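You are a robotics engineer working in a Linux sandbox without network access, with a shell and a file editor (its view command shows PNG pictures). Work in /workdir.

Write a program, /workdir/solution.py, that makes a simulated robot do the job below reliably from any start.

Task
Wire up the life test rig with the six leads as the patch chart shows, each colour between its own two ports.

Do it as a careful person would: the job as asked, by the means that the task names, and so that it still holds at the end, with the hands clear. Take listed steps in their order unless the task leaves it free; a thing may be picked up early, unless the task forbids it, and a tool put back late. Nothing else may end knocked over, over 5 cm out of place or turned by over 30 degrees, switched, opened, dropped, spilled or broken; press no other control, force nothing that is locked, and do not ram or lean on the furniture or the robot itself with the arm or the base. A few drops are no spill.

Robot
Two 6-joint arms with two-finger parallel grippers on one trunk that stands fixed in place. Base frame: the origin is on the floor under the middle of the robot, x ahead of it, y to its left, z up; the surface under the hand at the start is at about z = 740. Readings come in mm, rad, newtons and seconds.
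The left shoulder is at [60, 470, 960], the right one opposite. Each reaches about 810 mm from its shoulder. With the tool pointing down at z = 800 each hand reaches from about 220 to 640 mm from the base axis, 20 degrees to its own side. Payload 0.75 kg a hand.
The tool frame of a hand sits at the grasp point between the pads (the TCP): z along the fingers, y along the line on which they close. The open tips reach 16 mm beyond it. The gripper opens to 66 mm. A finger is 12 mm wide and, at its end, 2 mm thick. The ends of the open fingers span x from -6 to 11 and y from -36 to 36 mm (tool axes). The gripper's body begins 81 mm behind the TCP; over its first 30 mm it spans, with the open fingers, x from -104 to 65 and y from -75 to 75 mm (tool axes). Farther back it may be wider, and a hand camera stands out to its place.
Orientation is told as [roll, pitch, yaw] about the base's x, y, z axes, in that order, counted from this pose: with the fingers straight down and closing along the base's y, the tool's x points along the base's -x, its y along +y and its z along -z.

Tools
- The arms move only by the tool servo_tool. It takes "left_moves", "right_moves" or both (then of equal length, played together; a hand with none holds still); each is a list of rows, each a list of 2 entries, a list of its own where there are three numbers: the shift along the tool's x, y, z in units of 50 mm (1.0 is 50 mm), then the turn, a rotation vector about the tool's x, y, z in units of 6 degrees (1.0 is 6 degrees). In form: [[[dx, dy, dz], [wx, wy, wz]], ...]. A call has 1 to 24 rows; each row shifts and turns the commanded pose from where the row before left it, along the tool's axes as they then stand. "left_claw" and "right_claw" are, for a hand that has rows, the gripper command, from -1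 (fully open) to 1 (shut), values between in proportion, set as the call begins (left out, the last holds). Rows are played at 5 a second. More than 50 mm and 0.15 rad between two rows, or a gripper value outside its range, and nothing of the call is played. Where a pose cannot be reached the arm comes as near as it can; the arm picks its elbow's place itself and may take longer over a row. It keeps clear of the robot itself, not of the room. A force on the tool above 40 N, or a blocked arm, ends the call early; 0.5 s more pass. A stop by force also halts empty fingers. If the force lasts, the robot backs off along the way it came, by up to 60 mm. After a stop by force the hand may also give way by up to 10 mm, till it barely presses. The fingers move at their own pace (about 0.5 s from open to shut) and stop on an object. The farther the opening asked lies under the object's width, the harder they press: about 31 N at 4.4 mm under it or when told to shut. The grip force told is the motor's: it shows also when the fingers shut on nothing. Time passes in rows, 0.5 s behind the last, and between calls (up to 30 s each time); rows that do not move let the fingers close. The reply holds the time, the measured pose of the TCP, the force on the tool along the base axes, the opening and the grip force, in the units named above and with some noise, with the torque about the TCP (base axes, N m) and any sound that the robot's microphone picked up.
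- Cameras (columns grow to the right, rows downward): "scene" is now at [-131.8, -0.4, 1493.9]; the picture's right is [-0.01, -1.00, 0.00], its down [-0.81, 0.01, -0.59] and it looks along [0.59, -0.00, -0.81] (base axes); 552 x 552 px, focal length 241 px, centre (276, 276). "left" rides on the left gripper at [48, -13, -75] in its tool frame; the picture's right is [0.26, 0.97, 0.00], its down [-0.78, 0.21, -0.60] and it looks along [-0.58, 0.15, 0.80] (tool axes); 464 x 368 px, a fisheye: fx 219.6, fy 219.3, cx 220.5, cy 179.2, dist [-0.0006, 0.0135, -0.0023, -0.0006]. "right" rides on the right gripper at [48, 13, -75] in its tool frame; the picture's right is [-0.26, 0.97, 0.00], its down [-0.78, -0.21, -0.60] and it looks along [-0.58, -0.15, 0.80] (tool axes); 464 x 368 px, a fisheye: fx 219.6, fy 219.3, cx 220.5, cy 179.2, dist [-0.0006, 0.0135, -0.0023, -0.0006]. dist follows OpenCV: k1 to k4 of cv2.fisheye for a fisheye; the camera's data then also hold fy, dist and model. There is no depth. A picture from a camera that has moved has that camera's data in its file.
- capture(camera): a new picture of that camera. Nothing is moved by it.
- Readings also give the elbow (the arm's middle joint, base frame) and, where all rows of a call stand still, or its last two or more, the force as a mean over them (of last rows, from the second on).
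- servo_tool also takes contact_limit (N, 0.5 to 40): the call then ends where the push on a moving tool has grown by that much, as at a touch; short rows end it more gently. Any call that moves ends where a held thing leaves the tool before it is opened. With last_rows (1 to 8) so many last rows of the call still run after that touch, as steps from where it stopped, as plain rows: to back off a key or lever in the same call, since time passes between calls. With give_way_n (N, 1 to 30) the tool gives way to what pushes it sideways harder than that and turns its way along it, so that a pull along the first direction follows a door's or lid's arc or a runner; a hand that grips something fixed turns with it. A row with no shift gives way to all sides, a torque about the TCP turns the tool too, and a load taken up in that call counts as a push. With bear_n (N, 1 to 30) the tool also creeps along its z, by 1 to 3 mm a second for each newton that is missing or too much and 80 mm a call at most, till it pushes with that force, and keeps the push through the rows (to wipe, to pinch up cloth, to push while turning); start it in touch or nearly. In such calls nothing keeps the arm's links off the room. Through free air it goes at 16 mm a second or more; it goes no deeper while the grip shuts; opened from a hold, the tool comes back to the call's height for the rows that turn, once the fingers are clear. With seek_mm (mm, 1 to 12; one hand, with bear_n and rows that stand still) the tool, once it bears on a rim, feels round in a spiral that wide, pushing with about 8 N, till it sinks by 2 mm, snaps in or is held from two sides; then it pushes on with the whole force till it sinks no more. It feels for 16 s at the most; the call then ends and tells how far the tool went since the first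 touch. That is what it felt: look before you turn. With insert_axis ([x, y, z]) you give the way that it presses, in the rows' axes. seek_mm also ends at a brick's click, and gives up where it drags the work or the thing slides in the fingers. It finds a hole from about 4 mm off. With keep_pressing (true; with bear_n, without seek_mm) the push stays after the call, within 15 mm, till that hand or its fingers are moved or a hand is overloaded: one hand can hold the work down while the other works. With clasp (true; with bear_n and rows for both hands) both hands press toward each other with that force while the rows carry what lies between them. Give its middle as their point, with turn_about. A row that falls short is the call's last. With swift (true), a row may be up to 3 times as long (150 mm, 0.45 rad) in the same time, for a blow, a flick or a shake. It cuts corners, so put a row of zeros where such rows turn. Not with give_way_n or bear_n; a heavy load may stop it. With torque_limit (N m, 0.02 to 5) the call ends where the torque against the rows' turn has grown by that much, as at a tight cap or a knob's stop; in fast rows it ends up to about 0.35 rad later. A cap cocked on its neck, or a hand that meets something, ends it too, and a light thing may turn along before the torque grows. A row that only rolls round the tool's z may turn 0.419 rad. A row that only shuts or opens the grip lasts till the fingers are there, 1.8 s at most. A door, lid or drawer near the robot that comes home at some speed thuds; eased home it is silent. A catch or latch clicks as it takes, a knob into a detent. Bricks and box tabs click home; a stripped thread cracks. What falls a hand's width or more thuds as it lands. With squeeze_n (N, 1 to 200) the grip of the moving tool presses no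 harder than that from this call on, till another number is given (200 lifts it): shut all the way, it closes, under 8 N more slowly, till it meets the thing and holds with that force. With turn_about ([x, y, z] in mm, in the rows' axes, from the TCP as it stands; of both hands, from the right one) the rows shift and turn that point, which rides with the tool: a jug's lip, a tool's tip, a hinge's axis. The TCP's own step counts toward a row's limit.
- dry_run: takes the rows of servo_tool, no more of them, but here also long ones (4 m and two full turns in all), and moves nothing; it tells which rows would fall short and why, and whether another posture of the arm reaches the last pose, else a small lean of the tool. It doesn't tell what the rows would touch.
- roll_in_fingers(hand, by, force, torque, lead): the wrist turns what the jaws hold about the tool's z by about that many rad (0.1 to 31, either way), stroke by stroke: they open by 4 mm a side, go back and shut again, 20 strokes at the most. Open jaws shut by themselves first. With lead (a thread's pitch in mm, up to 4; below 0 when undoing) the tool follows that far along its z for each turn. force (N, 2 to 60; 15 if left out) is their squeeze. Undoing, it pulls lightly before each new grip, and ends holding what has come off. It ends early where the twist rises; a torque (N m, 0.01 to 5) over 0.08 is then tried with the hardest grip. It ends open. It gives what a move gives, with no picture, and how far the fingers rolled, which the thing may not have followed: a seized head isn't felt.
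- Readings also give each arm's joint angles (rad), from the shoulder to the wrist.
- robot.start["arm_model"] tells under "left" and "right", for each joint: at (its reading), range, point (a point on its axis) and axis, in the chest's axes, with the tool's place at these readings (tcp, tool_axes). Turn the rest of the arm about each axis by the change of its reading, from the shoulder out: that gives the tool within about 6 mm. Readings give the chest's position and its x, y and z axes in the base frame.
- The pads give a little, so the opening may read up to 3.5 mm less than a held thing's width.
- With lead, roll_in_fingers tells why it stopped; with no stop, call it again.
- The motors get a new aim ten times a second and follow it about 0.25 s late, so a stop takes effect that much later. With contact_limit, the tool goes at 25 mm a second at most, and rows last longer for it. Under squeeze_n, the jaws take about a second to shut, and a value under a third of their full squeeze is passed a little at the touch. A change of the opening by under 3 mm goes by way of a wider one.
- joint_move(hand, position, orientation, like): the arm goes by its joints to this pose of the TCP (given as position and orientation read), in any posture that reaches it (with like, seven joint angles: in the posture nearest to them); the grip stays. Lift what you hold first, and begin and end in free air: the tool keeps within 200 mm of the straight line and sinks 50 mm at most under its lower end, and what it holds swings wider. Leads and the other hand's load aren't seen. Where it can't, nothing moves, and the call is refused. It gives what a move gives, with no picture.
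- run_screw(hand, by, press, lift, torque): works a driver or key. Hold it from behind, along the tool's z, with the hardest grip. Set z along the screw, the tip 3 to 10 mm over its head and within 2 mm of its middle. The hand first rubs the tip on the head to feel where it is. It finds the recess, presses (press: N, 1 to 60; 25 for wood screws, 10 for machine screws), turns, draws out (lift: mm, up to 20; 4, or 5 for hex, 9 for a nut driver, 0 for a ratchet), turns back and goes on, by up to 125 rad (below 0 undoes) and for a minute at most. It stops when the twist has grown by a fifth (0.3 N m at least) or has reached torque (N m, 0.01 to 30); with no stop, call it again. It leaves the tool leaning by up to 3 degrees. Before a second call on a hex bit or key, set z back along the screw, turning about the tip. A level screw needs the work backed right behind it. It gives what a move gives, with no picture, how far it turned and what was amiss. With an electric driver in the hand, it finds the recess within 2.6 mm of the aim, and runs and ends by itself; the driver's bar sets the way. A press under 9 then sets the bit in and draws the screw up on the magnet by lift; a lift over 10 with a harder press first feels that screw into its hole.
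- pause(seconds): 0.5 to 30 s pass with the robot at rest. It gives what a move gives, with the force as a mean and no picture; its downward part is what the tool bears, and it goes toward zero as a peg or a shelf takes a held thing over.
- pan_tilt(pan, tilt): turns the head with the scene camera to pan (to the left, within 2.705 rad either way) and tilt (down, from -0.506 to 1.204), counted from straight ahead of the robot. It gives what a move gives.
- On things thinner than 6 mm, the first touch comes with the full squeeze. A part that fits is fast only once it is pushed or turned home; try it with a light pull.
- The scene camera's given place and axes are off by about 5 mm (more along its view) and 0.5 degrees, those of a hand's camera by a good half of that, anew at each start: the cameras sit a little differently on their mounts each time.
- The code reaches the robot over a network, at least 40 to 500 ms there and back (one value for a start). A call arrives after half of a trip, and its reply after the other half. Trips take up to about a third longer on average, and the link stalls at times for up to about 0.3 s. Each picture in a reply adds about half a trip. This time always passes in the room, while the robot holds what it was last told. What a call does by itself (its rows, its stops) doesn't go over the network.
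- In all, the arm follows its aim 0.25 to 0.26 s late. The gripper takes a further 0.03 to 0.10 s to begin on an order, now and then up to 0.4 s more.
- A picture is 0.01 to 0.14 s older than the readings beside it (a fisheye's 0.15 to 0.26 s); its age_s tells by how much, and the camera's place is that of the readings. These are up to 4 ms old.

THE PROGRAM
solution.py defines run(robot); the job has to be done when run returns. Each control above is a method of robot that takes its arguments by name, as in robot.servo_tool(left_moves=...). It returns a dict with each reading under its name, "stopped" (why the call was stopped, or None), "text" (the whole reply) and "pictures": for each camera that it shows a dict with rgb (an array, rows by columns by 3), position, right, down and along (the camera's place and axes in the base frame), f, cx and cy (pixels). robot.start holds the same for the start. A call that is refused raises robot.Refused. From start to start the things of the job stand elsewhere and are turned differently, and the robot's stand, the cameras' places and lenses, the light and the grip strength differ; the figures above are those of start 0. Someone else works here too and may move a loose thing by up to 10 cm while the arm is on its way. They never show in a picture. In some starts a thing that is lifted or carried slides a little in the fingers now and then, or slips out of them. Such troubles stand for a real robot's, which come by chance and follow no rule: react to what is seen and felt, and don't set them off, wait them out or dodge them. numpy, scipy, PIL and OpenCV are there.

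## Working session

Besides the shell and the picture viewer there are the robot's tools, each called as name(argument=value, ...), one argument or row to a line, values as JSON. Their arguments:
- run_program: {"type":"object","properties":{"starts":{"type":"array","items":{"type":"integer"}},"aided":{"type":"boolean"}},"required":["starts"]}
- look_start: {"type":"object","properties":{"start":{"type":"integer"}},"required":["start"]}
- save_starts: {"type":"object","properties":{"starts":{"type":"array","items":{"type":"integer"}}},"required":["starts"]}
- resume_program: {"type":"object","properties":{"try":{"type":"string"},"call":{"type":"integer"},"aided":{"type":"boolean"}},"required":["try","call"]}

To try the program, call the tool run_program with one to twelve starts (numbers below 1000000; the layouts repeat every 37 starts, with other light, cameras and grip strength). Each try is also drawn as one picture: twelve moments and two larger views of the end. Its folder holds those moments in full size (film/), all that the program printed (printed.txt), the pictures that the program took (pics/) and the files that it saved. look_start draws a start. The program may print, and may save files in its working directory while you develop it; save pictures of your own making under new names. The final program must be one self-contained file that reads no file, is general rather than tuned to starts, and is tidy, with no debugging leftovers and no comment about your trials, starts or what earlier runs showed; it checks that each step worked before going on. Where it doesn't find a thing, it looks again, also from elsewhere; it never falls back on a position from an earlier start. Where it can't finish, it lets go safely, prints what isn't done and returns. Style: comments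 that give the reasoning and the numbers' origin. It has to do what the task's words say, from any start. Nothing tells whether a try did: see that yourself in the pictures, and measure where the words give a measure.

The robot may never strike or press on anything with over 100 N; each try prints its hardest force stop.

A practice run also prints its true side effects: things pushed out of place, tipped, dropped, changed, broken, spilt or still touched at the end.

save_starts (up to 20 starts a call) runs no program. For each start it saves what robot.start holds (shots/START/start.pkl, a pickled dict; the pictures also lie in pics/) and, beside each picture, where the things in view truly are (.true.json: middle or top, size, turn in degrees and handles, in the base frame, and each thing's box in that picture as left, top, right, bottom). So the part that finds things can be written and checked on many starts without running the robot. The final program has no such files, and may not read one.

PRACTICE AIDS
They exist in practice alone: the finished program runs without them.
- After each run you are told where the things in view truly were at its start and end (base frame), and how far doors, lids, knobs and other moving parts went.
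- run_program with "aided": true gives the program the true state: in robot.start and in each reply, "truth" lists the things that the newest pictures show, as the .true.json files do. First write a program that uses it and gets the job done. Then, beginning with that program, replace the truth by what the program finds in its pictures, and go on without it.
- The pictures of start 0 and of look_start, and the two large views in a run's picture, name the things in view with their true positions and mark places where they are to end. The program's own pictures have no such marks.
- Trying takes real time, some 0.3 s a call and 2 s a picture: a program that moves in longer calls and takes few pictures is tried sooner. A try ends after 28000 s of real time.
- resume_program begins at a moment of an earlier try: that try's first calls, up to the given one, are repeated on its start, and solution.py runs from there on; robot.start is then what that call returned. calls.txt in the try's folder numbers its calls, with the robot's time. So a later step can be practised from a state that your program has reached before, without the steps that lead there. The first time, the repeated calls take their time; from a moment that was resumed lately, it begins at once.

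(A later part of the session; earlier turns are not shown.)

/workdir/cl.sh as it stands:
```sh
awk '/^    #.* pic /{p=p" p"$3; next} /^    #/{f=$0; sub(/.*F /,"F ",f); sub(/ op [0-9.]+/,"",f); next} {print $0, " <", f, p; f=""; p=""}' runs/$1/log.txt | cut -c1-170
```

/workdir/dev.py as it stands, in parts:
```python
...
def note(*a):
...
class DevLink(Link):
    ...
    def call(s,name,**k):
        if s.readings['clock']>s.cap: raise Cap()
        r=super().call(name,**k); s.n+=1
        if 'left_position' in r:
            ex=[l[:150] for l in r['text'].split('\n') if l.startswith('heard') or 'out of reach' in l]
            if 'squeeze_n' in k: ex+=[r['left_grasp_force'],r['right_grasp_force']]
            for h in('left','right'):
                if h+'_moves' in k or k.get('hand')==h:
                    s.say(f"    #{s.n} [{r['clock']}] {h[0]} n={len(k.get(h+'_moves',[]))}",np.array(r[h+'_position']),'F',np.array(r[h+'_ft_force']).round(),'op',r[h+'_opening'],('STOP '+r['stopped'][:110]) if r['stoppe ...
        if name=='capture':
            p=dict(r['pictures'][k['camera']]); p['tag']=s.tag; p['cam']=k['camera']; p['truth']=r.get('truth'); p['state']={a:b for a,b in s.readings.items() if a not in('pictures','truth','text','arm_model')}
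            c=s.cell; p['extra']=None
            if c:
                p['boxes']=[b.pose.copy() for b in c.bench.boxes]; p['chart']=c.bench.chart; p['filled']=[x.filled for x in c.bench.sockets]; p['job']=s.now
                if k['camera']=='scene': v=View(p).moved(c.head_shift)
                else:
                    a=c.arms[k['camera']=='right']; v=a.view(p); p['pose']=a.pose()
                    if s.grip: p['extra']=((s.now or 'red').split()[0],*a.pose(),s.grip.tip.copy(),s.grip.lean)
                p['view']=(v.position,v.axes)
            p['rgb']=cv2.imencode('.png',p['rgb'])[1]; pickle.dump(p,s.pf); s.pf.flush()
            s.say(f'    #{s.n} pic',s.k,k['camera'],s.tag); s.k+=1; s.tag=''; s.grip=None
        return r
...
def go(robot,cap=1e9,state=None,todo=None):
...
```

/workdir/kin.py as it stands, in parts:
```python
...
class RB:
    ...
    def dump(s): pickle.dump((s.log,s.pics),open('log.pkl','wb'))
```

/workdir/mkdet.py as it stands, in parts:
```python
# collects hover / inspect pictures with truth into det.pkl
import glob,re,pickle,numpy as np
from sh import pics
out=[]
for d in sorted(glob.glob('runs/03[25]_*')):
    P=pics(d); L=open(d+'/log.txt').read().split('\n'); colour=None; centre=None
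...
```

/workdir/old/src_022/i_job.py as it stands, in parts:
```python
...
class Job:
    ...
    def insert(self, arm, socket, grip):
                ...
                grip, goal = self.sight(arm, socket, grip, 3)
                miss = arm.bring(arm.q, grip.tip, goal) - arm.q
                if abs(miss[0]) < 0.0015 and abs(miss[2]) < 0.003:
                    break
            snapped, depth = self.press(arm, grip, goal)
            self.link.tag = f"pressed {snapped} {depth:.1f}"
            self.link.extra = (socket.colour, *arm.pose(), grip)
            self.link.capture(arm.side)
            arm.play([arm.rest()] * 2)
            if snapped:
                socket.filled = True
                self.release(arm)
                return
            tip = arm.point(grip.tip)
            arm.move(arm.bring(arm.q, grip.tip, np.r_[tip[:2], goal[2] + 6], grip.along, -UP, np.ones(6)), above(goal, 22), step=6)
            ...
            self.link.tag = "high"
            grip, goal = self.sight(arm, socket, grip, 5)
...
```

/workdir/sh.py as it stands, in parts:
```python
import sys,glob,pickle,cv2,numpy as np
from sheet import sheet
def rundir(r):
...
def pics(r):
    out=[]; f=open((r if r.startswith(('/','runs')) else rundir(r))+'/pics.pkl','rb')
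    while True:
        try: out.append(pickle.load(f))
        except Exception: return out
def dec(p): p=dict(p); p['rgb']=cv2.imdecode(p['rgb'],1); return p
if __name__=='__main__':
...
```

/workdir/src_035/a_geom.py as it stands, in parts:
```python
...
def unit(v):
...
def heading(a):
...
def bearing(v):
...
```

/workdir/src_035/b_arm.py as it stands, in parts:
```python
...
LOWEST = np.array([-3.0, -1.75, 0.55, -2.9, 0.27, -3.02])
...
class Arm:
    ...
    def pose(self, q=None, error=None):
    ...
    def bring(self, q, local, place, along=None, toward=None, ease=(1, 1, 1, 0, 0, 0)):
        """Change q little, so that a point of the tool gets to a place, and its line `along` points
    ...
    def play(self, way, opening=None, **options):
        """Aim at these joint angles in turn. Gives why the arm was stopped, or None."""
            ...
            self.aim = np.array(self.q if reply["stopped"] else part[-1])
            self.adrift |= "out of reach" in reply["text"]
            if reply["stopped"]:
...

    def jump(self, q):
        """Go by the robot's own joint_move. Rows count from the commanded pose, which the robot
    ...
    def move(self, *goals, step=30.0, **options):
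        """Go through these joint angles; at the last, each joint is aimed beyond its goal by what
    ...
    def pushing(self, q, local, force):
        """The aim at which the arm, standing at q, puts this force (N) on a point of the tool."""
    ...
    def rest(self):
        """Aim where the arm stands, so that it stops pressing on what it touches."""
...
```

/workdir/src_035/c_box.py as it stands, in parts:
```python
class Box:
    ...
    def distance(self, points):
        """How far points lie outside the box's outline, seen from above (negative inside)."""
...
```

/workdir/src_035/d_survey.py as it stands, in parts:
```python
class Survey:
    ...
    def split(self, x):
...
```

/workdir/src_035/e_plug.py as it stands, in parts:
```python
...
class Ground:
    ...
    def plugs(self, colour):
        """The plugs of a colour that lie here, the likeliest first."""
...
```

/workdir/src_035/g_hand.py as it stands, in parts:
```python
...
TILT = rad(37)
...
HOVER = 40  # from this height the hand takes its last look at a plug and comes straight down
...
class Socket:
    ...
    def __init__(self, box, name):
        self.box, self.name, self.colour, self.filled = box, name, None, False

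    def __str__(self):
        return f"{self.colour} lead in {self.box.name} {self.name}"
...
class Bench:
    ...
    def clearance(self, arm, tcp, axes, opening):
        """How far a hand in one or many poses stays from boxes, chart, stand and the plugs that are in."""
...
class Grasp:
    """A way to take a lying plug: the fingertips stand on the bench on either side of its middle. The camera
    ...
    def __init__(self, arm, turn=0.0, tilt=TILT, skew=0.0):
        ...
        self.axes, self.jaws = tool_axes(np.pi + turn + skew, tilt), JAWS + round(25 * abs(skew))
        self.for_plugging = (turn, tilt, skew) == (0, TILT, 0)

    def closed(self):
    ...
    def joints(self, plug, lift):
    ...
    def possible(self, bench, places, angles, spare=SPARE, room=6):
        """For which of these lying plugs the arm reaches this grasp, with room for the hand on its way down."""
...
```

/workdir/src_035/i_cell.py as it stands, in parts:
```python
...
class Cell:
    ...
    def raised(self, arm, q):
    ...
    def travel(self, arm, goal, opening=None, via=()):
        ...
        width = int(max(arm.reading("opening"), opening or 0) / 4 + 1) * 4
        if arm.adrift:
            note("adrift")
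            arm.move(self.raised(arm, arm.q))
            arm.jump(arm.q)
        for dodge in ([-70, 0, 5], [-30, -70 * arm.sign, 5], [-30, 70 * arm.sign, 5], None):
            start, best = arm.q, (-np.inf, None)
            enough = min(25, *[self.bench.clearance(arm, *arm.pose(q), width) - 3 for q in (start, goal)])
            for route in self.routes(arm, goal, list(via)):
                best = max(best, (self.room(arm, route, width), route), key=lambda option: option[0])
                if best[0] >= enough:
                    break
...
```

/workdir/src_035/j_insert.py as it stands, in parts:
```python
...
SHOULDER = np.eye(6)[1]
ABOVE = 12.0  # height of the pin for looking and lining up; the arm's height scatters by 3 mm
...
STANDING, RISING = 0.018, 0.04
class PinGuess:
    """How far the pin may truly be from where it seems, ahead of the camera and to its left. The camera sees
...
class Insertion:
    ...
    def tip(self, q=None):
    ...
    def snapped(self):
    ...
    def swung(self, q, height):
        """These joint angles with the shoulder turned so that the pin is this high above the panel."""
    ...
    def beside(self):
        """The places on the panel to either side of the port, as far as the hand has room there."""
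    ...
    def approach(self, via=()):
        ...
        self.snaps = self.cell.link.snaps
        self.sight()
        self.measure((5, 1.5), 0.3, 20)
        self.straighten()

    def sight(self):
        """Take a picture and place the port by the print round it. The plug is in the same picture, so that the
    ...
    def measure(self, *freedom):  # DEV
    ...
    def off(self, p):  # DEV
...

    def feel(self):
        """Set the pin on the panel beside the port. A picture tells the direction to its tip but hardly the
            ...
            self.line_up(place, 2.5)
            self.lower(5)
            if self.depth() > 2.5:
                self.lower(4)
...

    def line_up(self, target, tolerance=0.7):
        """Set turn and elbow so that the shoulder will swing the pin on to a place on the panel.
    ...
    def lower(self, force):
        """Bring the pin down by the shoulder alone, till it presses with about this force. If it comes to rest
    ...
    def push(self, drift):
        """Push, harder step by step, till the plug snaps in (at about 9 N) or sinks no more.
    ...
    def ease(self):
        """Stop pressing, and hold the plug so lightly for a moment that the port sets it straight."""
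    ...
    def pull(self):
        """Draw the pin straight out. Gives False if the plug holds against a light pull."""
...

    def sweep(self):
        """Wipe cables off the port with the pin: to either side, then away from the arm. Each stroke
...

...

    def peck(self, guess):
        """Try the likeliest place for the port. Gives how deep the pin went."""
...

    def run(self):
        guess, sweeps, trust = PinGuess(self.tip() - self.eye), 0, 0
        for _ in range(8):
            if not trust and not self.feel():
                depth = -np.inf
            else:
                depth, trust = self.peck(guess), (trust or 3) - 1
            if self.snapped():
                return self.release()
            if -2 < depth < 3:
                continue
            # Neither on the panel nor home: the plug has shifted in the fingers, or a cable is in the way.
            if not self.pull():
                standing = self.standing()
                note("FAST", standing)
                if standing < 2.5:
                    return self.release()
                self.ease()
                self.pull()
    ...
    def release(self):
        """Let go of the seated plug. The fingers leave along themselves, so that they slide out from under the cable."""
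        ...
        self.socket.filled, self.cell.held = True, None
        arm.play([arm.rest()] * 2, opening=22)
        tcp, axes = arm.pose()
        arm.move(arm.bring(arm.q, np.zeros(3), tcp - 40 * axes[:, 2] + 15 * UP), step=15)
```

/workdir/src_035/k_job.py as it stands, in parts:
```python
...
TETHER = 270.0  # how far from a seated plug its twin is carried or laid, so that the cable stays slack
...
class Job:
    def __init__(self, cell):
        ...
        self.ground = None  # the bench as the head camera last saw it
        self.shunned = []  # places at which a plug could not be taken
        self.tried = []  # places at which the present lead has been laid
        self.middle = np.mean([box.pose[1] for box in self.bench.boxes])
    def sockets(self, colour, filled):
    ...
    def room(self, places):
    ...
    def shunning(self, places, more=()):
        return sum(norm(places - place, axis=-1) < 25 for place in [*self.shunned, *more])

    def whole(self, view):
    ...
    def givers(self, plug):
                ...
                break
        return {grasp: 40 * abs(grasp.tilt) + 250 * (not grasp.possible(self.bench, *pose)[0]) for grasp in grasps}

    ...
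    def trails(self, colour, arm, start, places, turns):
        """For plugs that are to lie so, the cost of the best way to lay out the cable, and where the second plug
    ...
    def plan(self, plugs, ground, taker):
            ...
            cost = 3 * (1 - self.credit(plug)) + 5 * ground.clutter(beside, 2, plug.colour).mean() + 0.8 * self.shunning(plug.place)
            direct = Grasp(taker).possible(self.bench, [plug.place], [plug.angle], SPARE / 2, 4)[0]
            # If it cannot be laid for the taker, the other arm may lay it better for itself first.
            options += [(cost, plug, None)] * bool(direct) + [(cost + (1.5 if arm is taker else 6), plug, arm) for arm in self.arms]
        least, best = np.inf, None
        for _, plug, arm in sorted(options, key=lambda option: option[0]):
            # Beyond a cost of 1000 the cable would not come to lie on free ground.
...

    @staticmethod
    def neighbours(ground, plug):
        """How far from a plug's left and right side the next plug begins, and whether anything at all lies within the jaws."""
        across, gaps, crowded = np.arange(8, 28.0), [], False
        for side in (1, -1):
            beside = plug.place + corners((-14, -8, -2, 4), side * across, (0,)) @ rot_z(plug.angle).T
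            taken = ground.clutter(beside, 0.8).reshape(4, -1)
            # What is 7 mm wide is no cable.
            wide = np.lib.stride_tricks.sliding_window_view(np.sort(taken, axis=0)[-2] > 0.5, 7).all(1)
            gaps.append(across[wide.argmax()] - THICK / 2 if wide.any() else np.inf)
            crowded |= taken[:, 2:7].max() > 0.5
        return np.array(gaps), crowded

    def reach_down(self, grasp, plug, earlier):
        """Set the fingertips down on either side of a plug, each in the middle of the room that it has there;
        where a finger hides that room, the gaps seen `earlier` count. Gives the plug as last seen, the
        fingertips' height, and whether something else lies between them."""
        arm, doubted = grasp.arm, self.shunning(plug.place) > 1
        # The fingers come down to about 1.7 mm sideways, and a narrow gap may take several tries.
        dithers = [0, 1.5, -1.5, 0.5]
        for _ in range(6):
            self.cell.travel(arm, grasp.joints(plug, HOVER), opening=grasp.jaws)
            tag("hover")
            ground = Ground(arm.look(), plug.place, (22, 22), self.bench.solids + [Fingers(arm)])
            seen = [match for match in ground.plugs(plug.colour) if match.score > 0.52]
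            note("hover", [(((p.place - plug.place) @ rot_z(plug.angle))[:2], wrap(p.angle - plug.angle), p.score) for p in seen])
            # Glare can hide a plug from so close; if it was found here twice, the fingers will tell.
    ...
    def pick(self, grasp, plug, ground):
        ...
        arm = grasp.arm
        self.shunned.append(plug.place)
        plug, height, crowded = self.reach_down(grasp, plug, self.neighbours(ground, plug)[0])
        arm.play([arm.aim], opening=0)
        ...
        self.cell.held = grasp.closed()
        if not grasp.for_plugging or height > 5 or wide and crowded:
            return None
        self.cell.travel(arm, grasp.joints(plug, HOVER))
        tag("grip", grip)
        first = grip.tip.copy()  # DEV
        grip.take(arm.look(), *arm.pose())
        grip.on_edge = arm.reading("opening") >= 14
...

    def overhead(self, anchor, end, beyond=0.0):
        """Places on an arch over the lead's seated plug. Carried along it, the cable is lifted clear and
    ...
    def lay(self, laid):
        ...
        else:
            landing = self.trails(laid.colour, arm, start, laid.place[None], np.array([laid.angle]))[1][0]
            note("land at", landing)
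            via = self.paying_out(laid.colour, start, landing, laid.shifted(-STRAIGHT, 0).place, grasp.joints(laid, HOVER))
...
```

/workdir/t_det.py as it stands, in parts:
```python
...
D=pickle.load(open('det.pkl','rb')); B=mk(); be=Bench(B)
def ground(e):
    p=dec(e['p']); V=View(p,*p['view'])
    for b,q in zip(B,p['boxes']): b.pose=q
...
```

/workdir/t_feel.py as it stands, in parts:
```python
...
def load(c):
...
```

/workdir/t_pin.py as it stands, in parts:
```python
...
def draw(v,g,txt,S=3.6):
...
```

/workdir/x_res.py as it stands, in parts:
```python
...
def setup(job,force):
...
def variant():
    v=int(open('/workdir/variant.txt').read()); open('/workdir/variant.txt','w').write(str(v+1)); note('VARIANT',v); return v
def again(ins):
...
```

View /workdir/v/a.png

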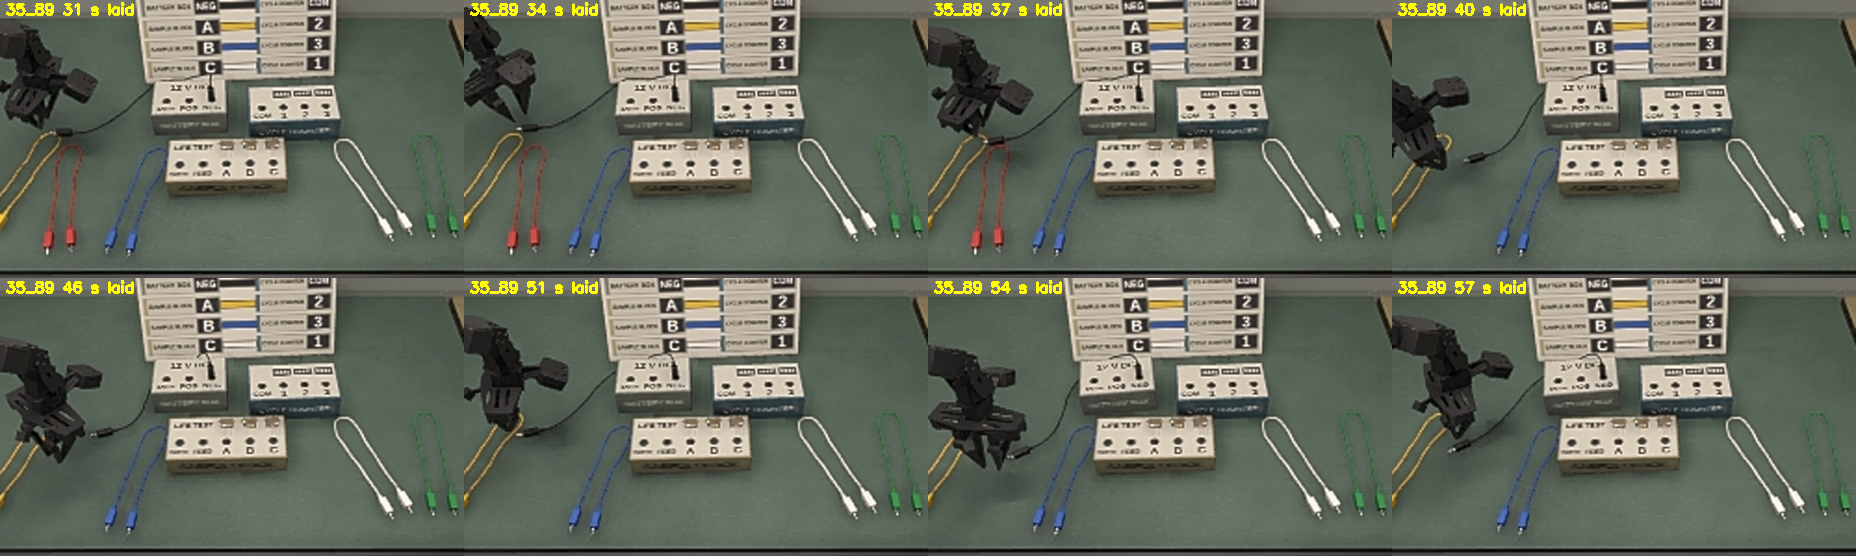

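```bash
cd /workdir && python - <<'EOF'
import re
def sub(f,a,b,n=1):
    s=open(f).read(); assert s.count(a)>=1,(f,a); assert n!=1 or s.count(a)==1,(f,a,s.count(a)); open(f,'w').write(s.replace(a,b))
J='src/j_insert.py'
s=open(J).read()
i=s.index('    def feel(self):'); j=s.index('            self.lower(5)\n')
s=s[:i]+'''    def lap(self):
        """Lead the pin round the port, lightly on the panel. This pushes aside any cable that the plug's body,
        whose corners reach 9 mm out, would come down on. The lap grows each time that a cable was in the way."""
        arm, radius = self.arm, min(14 + 4 * self.socket.snags, 22)
        start, centre = self.tip() - self.goal, np.r_[self.goal[:2], self.tip()[2] - 3]
        # Outward first and last: the shoulder then goes on descending, as it did and as it will.
        sense, way = np.sign(np.cross(start, self.goal - arm.shoulder)[2]), [arm.q]
        for turn in bearing(start) + sense * np.linspace(0.25, 2 * np.pi + 0.1, 20):
            for place in centre + np.outer(np.linspace(radius, 9, 4), heading(turn)):
                q = arm.bring(way[-1], self.grip.tip, place)
                if (q[2] > LOWEST[2] - 0.05 and self.socket.box.distance(place) < -7
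                        and self.cell.bench.clearance(arm, *arm.pose(q + SHOULDER * -0.005), 12) > 0):
                    break
            way.append(q)
        # Friction is made up for joint by joint; left to the shoulder, it would press with 12 N and pivot the plug.
        backlash = np.array([0.006, 0.8 * RISING, 0.012, 0, 0, 0])
        stopped = self.play([q + self.idle - backlash * (q < before) for before, q in zip(way, way[1:])])
        note("  lap", radius, self.off(self.tip()), stopped or "")

    def feel(self, clear):
        """Set the pin on the panel beside the port, which is first cleared of cables if need be. A picture tells the
        direction to the pin's tip but hardly the distance; now the tip is where that line meets the panel.
        Gives False if it stands on something else."""
        grip = self.grip
        for place in self.beside():
            self.line_up(place, 2.5)
            if not clear:
                self.lower(2)
                self.lap()
'''+s[j:]
i=s.index('    def sweep(self):'); j=s.index('    def peck(self, guess):')
s=s[:i]+'''    def draw(self, force, sway=0):
        """Pull on the plug with about this force, while the hand circles by `sway` mm."""
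        arm, upright = self.arm, self.grip.upright
        way = [arm.bring(arm.q, self.grip.tip, self.tip() + sway * heading(turn), upright, arm.pose()[1] @ upright, np.ones(6))
               for turn in np.arange(1, 16) * np.pi / 4 if sway]
        lead = arm.rest() - arm.q - STANDING * SHOULDER
        self.play([arm.pushing(q, self.grip.tip, force * UP) + lead for q in way + [arm.q] * 2])
        note("  draw", force, self.off(self.tip()))

    def home(self):
        """Whether the plug holds against a light pull and its body sits on the panel. The snap comes 2 mm short
        of that, so it is heard with a cable under the body, too; a picture tells the height to 0.8 mm."""
        self.play([self.arm.rest()] * 2)
        self.draw(7)
        try:
            self.sight()
        except Trouble:
            return self.depth() > 8
        self.measure((5, 1), 0.09, 20)
        ray = self.tip() - self.eye
        standing = PIN + self.eye[2] + ray[2] * norm((self.goal - self.eye)[:2]) / norm(ray[:2]) - self.goal[2]
        note("standing", standing)
        return standing < 1.5 and self.depth() > 6

    def loosen(self):
        """Work the plug out; pulled straight, it would wedge and lift its box. If it holds, or has come
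        to sit on a cable four times over, push it in as far as it goes and give False."""
        for force, sway in ((9, 5), (12, 5), (15, 7), (18, 7)):
            if self.depth() > 3 and self.socket.snags < 4:
                self.draw(force, sway)
        if self.depth() < 3:
            self.arm.move(self.swung(self.arm.q, ABOVE))
            return True
        self.ease()
        self.push(0.0)
        print(f"the {self.socket} does not go quite home")
        return False

'''+s[j:]
i=s.index('    def run(self):'); j=s.index('            self.sight()\n            self.measure((5, 1), 0.3, 29)')
s=s[:i]+'''    def run(self):
        """Plug in and let go. What a touch on the panel has told of the pin is trusted for three tries."""
        guess, trust, clear = PinGuess(self.tip() - self.eye), 0, False
        for _ in range(9):
            depth = -np.inf
            if trust or self.feel(clear):
                depth, trust = self.peck(guess), (trust or 3) - 1
            # A plug that has shifted in the fingers jams within 7 mm; a cable stops it above the panel or deeper.
            clear = -2 < depth < 7.5 and not self.snapped()
            if clear and depth < 3:
                continue
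            if (self.snapped() or not self.pull()) and (self.home() or not self.loosen()):
                return self.release()
            if depth > PIN + 4:
                break
            self.socket.snags += not clear
            trust, self.snaps = 0, self.cell.link.snaps
'''+s[j:]
open(J,'w').write(s)
sub(J,'''        arm.play([arm.rest()] * 2, opening=22)
''','''        arm.play([arm.rest()] * 2)
        arm.play([arm.aim], opening=22)
''')
sub('src/g_hand.py','''        self.box, self.name, self.colour, self.filled = box, name, None, False
''','''        self.box, self.name, self.colour, self.filled = box, name, None, False
        self.snags = 0  # how often a cable has been in its plug's way
''')
sub('src/b_arm.py','''self.adrift |= "out of reach" in reply["text"]''','''self.adrift |= bool(reply["stopped"]) or "out of reach" in reply["text"]''')
C='src/i_cell.py'
sub(C,'''        if arm.adrift:
            note("adrift")
            arm.move(self.raised(arm, arm.q))
            arm.jump(arm.q)
        for dodge in ([-70, 0, 5], [-30, -70 * arm.sign, 5], [-30, 70 * arm.sign, 5], None):
''','''        for dodge in ([-70, 0, 5], [-30, -70 * arm.sign, 5], [-30, 70 * arm.sign, 5], None):
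            if arm.adrift:
                note("adrift")
                arm.move(self.raised(arm, arm.q))
                arm.jump(arm.q)
''')
EOF
grep -n "STOP" runs/035_start*/log.txt | cut -c1-200; sed -n 1,60p src/c_box.py; python -c "
import pickle
for n,o in pickle.load(open('/workdir/tpl4.pkl','rb')).items(): print(n,{k:(v if k!='ink' else (v.shape,v.dtype,v.min(),v.max())) for k,v in o.items() if k in ('D','W','H','pitch','row','ink')})"
```

```text
runs/035_start118/log.txt:275:    #178 [345.0] l n=3 (434 -56 820) F (0.00 1.00 2.00) op 21.80 STOP stopped in row 2 (left hand): the force on the tool passed its limit at 40 N (the readings are from 
runs/035_start122/log.txt:267:    #173 [308.9] l n=2 (485 42.0 815) F (-1.00 2.00 2.00) op 21.80 STOP stopped in row 2 (left hand): the force on the tool passed its limit at 40 N (the readings are fro
runs/035_start122/log.txt:442:    #264 [449.0] r n=2 (356 26.3 799) F (1.00 4.0 1.00) op 21.70 STOP stopped in row 2 (right hand): the force on the tool passed its limit at 40 N (the readings are from
runs/035_start151/log.txt:571:    #371 [637.4] r n=2 (557 -68 814) F (3.0 3.0 0.00) op 21.90 STOP stopped in row 2 (right hand): the force on the tool passed its limit at 40 N (the readings are from a
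runs/035_start151/log.txt:813:    #519 [871.7] r n=3 (558 -110 815) F (-1.00 -1.00 1.00) op 24.80 STOP stopped in row 2 (right hand): the force on the tool passed its limit at 40 N (the readings are f
runs/035_start59/log.txt:428:    #267 [495.6] r n=2 (403 -146 796) F (0.00 2.00 1.00) op 23.70 STOP stopped in row 2 (right hand): the force on the tool passed its limit at 40 N (the readings are from
runs/035_start60/log.txt:373:    #233 [439.7] r n=2 (492 -20.3 826) F (-6.0 -10.0 -1.00) op 12.30 STOP stopped in row 2 (right hand): the force on the tool passed its limit at 40 N (the readings are f
runs/035_start61/log.txt:425:    #263 [428.1] r n=2 (390 -99 804) F (-2.00 -4.0 2.00) op 21.80 STOP stopped in row 2 (right hand): the force on the tool passed its limit at 40 N (the readings are from
runs/035_start61/log.txt:812:    #507 [818.7] r n=2 (534 -165 827) F (-6.0 -3.0 5.0) op 11.90 STOP stopped in row 2 (right hand): the force on the tool passed its limit at 40 N (the readings are from 
runs/035_start61/log.txt:974:    #602 [983.2] r n=3 (303 -303 766) F (4.0 3.0 2.00) op 11.60 STOP stopped in row 3 (right hand): the force on the tool passed its limit at 40 N (the readings are from a
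runs/035_start74/log.txt:488:    #292 [571.7] r n=2 (451 -83 793) F (0.00 0.00 2.00) op 21.80 STOP stopped in row 1 (right hand): the force on the tool passed its limit at 40 N (the readings are from 
runs/035_start74/log.txt:771:    #469 [899.5] r n=3 (453 -128 794) F (-0.00 -1.00 2.00) op 21.80 STOP stopped in row 2 (right hand): the force on the tool passed its limit at 40 N (the readings are fr
runs/035_start87/log.txt:698:    #439 [765.8] r n=2 (356 -87 801) F (-1.00 -4.0 2.00) op 23.10 STOP stopped in row 2 (right hand): the force on the tool passed its limit at 40 N (the readings are from
runs/035_start87/log.txt:1009:    #626 [1086.3] l n=3 (496 23.9 817) F (1.00 -4.0 1.00) op 21.90 STOP stopped in row 2 (left hand): the force on the tool passed its limit at 40 N (the readings are fro
runs/035_start89/log.txt:1460:    #908 [1602.1] l n=23 (476 58 888) F (-1.00 2.00 -2.00) op 21.60 STOP stopped in row 8 (left hand): the force on the tool passed its limit at 40 N (the readings are fr
runs/035_start92/log.txt:621:    #404 [783.3] r n=2 (402 -22.5 803) F (-1.00 -3.0 1.00) op 20.80 STOP stopped in row 2 (right hand): the force on the tool passed its limit at 40 N (the readings are fr
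class Box:
    """One of the three units. Its own axes: x to the back, y to the left, origin mid-panel."""

    def __init__(self, name, size, pitch, row, ports, ink):
        self.name, self.size, self.ink = name, np.array(size, float), ink
        middle = (len(ports) - 1) / 2
        self.ports = {p: np.array([row, (middle - i) * pitch, 0.0]) for i, p in enumerate(ports)}
        self.pose = np.zeros(3)  # x, y and yaw
        # A mark is a word, a port or a display: letters under 2.5 mm apart run together.
        words = cv2.dilate((ink > 0.5).astype(np.uint8), np.ones((1, int(2.5 * INK_SCALE)), np.uint8))
        self.marks = []
        for x, y, w, h, _ in cv2.connectedComponentsWithStats(words)[2][1:]:
            centre = (np.array(ink.shape) / 2 - [y + h / 2, x + w / 2]) / INK_SCALE
            self.marks.append((np.r_[centre, 0.0], np.array([h + 5 * INK_SCALE, w + 2.5 * INK_SCALE, 0]) / 2 / INK_SCALE))

    @property
    def top(self):
        return TABLE + self.size[2]

    def to_base(self, points, pose=None):
        x, y, yaw = self.pose if pose is None else pose
        return np.asarray(points) @ rot_z(yaw).T + [x, y, self.top]

    def to_own(self, points):
        return (np.asarray(points) - [*self.pose[:2], self.top]) @ rot_z(self.pose[2])

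    def port(self, name):
        return self.to_base(self.ports[name])

    def distance(self, points):
        """How far points lie outside the box's outline, seen from above (negative inside)."""
        over = np.abs(self.to_own(points)[..., :2]) - self.size[:2] / 2
        return norm(np.maximum(over, 0), axis=-1) + np.minimum(over.max(-1), 0)

    def ink_at(self, own):
        place = (np.array(self.ink.shape) - 1) / 2 - own[..., :2] * INK_SCALE
        return cv2.remap(self.ink, place[..., ::-1].astype(np.float32), None, cv2.INTER_LINEAR)


def vertex(a, b, c):
    return float(np.clip((a - c) / (2 * (a - 2 * b + c) - 1e-9), -0.5, 0.5))


def peak_of(score, y, x):
    """The place of a local maximum, to a fraction of a pixel."""
    return np.array([x + vertex(*score[y, x - 1:x + 2]), y + vertex(*score[y - 1:y + 2, x])])


RING = np.array([[a, b, 0] for a in (-1, 0, 1) for b in (-1, 0, 1) if a or b], float)


def match_marks(view, boxes, reach, keep=1):
    """Look for each mark within `reach` pixels of where this view should show it.

    Gives (box, the mark's place on it, pixel, correlation), for up to `keep` places a mark.
    A mark that a finger, a lead or a plug covers correlates badly and drops out.
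    """
    border = reach + 2
    grey = cv2.copyMakeBorder(cv2.GaussianBlur(view.grey(), (0, 0), 0.6), *[border] * 4, cv2.BORDER_REPLICATE)
    found = []
sample {'ink': ((400, 880), dtype('float32'), np.float32(0.0), np.float32(1.0)), 'H': np.float64(45.05173147490926), 'pitch': np.float64(43.329428843362145), 'row': np.float64(-10.929571565586567), 'W': np.float64(219.46250524764127), 'D': np.float64(96.33115190244762)}
battery {'ink': ((400, 600), dtype('float32'), np.float32(0.0), np.float32(1.0)), 'H': np.float64(60.08753381798341), 'pitch': np.float64(45.45023854710908), 'row': np.float64(-10.887401011579016), 'W': np.float64(147.4859877228842), 'D': np.float64(94.73884984973297)}
counter {'ink': ((400, 720), dtype('float32'), np.float32(0.0), np.float32(1.0)), 'H': np.float64(60.030704719753224), 'pitch': np.float64(42.212699266486815), 'row': np.float64(-8.803378318275016), 'W': np.float64(178.00504518706342), 'D': np.float64(91.67645461062052)}
```

```bash
cd /workdir && python - <<'EOF'
def sub(f,a,b,n=1):
    s=open(f).read(); assert s.count(a)>=1,(f,a); assert n!=1 or s.count(a)==1,(f,a,s.count(a)); open(f,'w').write(s.replace(a,b))
K='src/k_job.py'
sub(K,'''        self.shunned = []  # places at which a plug could not be taken
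''','''        self.shunned = []  # places at which a plug could not be taken, each with the grasp that failed
''')
sub(K,'''        return sum(norm(places - place, axis=-1) < 25 for place in [*self.shunned, *more])
''','''        return sum(norm(places - place, axis=-1) < 25 for place in [*(place for place, _ in self.shunned), *more])

    def failures(self, plug, grasp):
        return sum(norm(place - plug.place) < 25 and failed.way == grasp.way for place, failed in self.shunned)
''')
sub(K,'''        return {grasp: 40 * abs(grasp.tilt) + 250 * (not grasp.possible(self.bench, *pose)[0]) for grasp in grasps}''',
'''        return {grasp: 40 * abs(grasp.tilt) + 250 * (not grasp.possible(self.bench, *pose)[0]) + 400 * self.failures(plug, grasp)
                for grasp in grasps}''')
sub(K,'''            options += [(cost, plug, None)] * bool(direct) + [(cost + (1.5 if arm is taker else 6), plug, arm) for arm in self.arms]
''','''            options += [(cost + (1.5 if arm is taker else 6), plug, arm) for arm in self.arms]
            options += [(cost + self.failures(plug, Grasp(taker)), plug, None)] * bool(direct)
''')
sub(K,'''            direct = Grasp(taker).possible(self.bench, [plug.place], [plug.angle], SPARE / 2, 4)[0]
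            # If it cannot be laid for the taker, the other arm may lay it better for itself first.
            options += [(cost + (1.5 if arm is taker else 6), plug, arm) for arm in self.arms]
            options += [(cost + self.failures(plug, Grasp(taker)), plug, None)] * bool(direct)
''','''            if Grasp(taker).possible(self.bench, [plug.place], [plug.angle], SPARE / 2, 4)[0]:
                options.append((cost + self.failures(plug, Grasp(taker)), plug, None))
            # If it cannot be laid for the taker, the other arm may lay it better for itself first.
            options += [(cost + (1.5 if arm is taker else 6), plug, arm) for arm in self.arms]
''')
sub(K,'''        self.shunned.append(plug.place)
''','''        self.shunned.append((plug.place, grasp))
''')
sub(K,'''        if not grasp.for_plugging or height > 5 or wide and crowded:
            return None
        self.cell.travel(arm, grasp.joints(plug, HOVER))
''','''        self.cell.travel(arm, grasp.joints(plug, HOVER))
        if not grasp.for_plugging or height > 5 or wide and crowded:
            return None
''')
s=open(K).read()
i=s.index('    def overhead(self'); j=s.index('        else:\n            landing = self.trails(')
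s=s[:i]+'''    @staticmethod
    def arch(anchor, places):
        """These places, raised on to an arch over the lead's seated plug. Carried along it, the
        cable is lifted clear and cannot catch on the boxes or the other plugs."""
        heights = np.sqrt(np.maximum(TETHER ** 2 - norm((places - anchor.place)[:, :2], axis=1) ** 2, 0))
        return list(places * [1, 1, 0] + UP * np.maximum(anchor.place[2] + BODY + heights, CRUISE)[:, None])

    def overhead(self, anchor, end, beyond=0.0):
        """The way along that arch, if a box lies between. By going `beyond` the end, the slack falls away from the arm."""
        arm = self.cell.held.arm
        aside = np.cross(UP, unit((end - anchor.place) * [1, 1, 0]))
        places = np.linspace(arm.pose()[0], end + beyond * aside * np.sign(aside @ (end - arm.shoulder)), 6)[1:]
        return self.arch(anchor, places) if self.room(places).min() < 20 else []

    def lay(self, laid):
        grasp = self.cell.held
        arm, anchors, start = grasp.arm, self.sockets(laid.colour, True), grasp.arm.pose()[0]
        again = any(norm((place - start)[:2]) < 100 for place in self.tried)
        self.tried.append(laid.place)
        if anchors and again:
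            # The plug has not stayed as it was laid; its cable may have caught round a corner.
            ends = np.array([start, laid.place, laid.place]) - anchors[0].place
            via = self.arch(anchors[0], anchors[0].place + ends * [[0.7], [0.3], [0.7]])
        elif anchors:
            via = self.overhead(anchors[0], laid.place)[:-1]
'''+s[j:]
open(K,'w').write(s)
sub('src/g_hand.py','''        self.for_plugging = (turn, tilt, skew) == (0, TILT, 0)
''','''        self.way, self.for_plugging = (arm, turn, tilt, skew), (turn, tilt, skew) == (0, TILT, 0)
''')
open('variant.txt','w').write('0')
EOF
cat >> x_res.py <<'EOF'
def e5(job):
    cell,arm,link,ins,truth=setup(job,17); v=variant()
    ins.snaps=-1; first=[1]; peck=ins.peck; feel=ins.feel
    ins.feel=lambda c: True if first else (truth('before'),feel(c),truth('felt'))[1]
    ins.peck=lambda g: (first.pop(),ins.depth())[1] if first else (peck(g),truth('pecked'))[0]
    ins.eye=arm.pose()[0]-np.array([50,0,0])
    try: ins.run()
    except Trouble as e: note('TROUBLE',e)
    truth('end')
EOF
cat > solution.py <<'EOF'
import sys; sys.path.insert(0,'/workdir')
from x_res import *
def run(robot): go(robot,state='/workdir/runs/035_start74/state119.pkl',todo=e5)
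EOF
python dups.py; python t_smoke2.py
```

```text
{}
Counter({'  miss': 559, '  push': 514, '  entry': 476, 'sight goal': 341, 'PECK': 140, 'FEEL': 138, '  lap': 107, '  eased': 57, '  pull': 43, '  straighten': 22, '  draw': 19, 'standing': 13, 'the plug does not go in': 13, 'ok': 6, 'the plug sits askew in the fingers': 6})
```

resume_program(
  try="035_start74",
  call=153,
  aided=true,
)

```text
start 74: the program ran to its end; ended at 366 s after 35 calls; force stops 0; side effects: none; picture: runs/042_start74/film.png
truly, at the start (base frame, mm): red lead middle [570.0, 244.0, 743.0]; red plug middle [443.0, 243.0, 747.0], turned -100.0 degrees; green lead middle [640.0, -418.0, 743.0]; green plug middle [516.0, -451.0, 747.0], turned -68.0 degrees; green plug middle [531.0, -486.0, 746.0], turned -67.0 degrees; black lead middle [549.0, -299.0, 743.0]; black plug middle [442.0, -224.0, 746.0], turned -110.0 degrees; black plug middle [430.0, -260.0, 746.0], turned -110.0 degrees; yellow lead middle [459.0, 324.0, 743.0]; yellow plug middle [338.0, 367.0, 746.0], turned -101.0 degrees; yellow plug middle [331.0, 330.0, 746.0], turned -101.0 degrees; blue lead middle [454.0, 206.0, 743.0]; blue plug middle [326.0, 209.0, 746.0], turned -79.0 degrees; blue plug middle [331.0, 171.0, 746.0], turned -80.0 degrees; white lead middle [537.0, -406.0, 743.0]; white plug middle [417.0, -359.0, 746.0], turned -103.0 degrees
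truly, at the end (base frame, mm): red lead middle [570.0, 244.0, 743.0]; red plug middle [445.0, 282.0, 746.0], turned -98.0 degrees; red plug middle [443.0, 243.0, 747.0], turned -100.0 degrees; green lead middle [640.0, -419.0, 743.0]; green plug middle [531.0, -486.0, 746.0], turned -67.0 degrees; black lead middle [598.0, -107.0, 828.0]; black plug middle [610.0, -123.0, 813.0], turned -4.0 degrees; black plug middle [607.0, -40.0, 813.0], turned -79.0 degrees; yellow lead middle [459.0, 324.0, 743.0]; yellow plug middle [338.0, 367.0, 746.0], turned -101.0 degrees; yellow plug middle [331.0, 330.0, 746.0], turned -101.0 degrees; blue lead middle [454.0, 206.0, 743.0]; blue plug middle [326.0, 209.0, 746.0], turned -79.0 degrees; blue plug middle [331.0, 171.0, 746.0], turned -80.0 degrees; white lead middle [587.0, -286.0, 787.0]; white plug middle [423.0, -380.0, 746.0], turned 114.0 degrees
filled 3
```

```bash
cd /workdir && sh cl.sh 042_start74
```

```text
VARIANT 0  <  
  draw 7 (0.26 0.52 -11.9)  < F (-5.0 -3.0 -8.0)   
sight goal (-0.72 1.83 0.35) tip (24.4 -0.37 27.8) -0.09 4.11 off (0.94 0.65 -12.0)  < F (-5.0 -2.00 -7.0)    p0
standing 2.46  <  
  draw 9 (1.15 0.67 -10.9)  < F (1.00 2.00 -10.0)   
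  draw 12 (1.62 1.65 -10.0)  < F (0.00 -0.00 -15.0)   
  draw 15 (13.0 8.0 23.6)  < F (4.0 2.00 -3.0)   
sight goal (2.02 4.1 -0.29) tip (25.4 -0.70 26.4) -0.03 3.83 off (5.9 5.0 11.7)  < F (-0.00 1.00 4.0)    p1
TRUTH before [] off (5.9 5.0 11.7)  <   p2
  miss (3.9 13.6) 11.71  <  
  miss (1.37 -3.3) 3.73  < F (9.0 6.0 -4.0)   
  miss (0.64 -1.44) 5.94  < F (8.0 6.0 -2.00)   
  entry (0.27 -11.0 0.31) -7.00  < F (-2.00 -3.0 7.0)   
  lap 18 (-0.14 -13.1 -0.09)   < F (-15.0 -7.0 5.0)   
  entry (1.04 -12.8 -0.25) -7.00  < F (-10.0 -4.0 9.0)   
sight goal (2.16 4.3 -0.48) tip (26.1 -0.77 26.2) -0.00 4.27 off (0.37 -13.1 -0.57)  < F (-12.0 -6.0 8.0)    p3
FEEL -1.18  <  
sight goal (2.16 4.3 -0.48) tip (26.4 -0.63 25.1) -0.00 4.18 off (-0.66 -13.0 -0.07)  <  
TRUTH felt [] off (-0.78 -12.9 0.00)  <   p4
  miss (-1.57 -13.4) -0.00  <  
  miss (1.06 -1.49) 13.53  < F (8.0 5.0 0.00)   
  miss (0.44 -0.08) 13.57  < F (4.0 2.00 -1.00)   
  entry (-0.86 0.37 -2.61) -7.00  < F (-6.0 -5.0 5.0)   
  push 6.00 (-1.28 1.00 -6.9)   < F (-1.00 -3.0 9.0)   
  push 9.00 (-0.75 0.92 -9.6)   < F (-4.0 -3.0 15.0)   
  push 12.00 (-1.05 0.96 -13.6)   < F (-6.0 -3.0 16.0)  [heard: snap] 
  push 14.00 (-0.76 1.29 -14.1)   < F (-16.0 -11.0 24.0)   
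PECK 0 True 14.10 seen (-0.84 0.42 -2.61) (0.00 0.00 0.00) 0  <  
TRUTH pecked [] off (-0.76 1.29 -14.1)  <   p5
  draw 7 (-0.73 0.58 -12.6)  < F (-3.0 0.00 -7.0)   
sight goal (2.05 4.3 0.35) tip (26.6 -0.61 25.8) -0.03 4.25 off (-0.11 0.59 -14.0)  < F (-3.0 2.00 -7.0)    p6
standing -0.07  <  
TRUTH end [] off (-30.0 1.40 23.5)  < F (12.0 9.0 -7.0)    p7
END 3 t 365.00 cpu 3.37  <  
```

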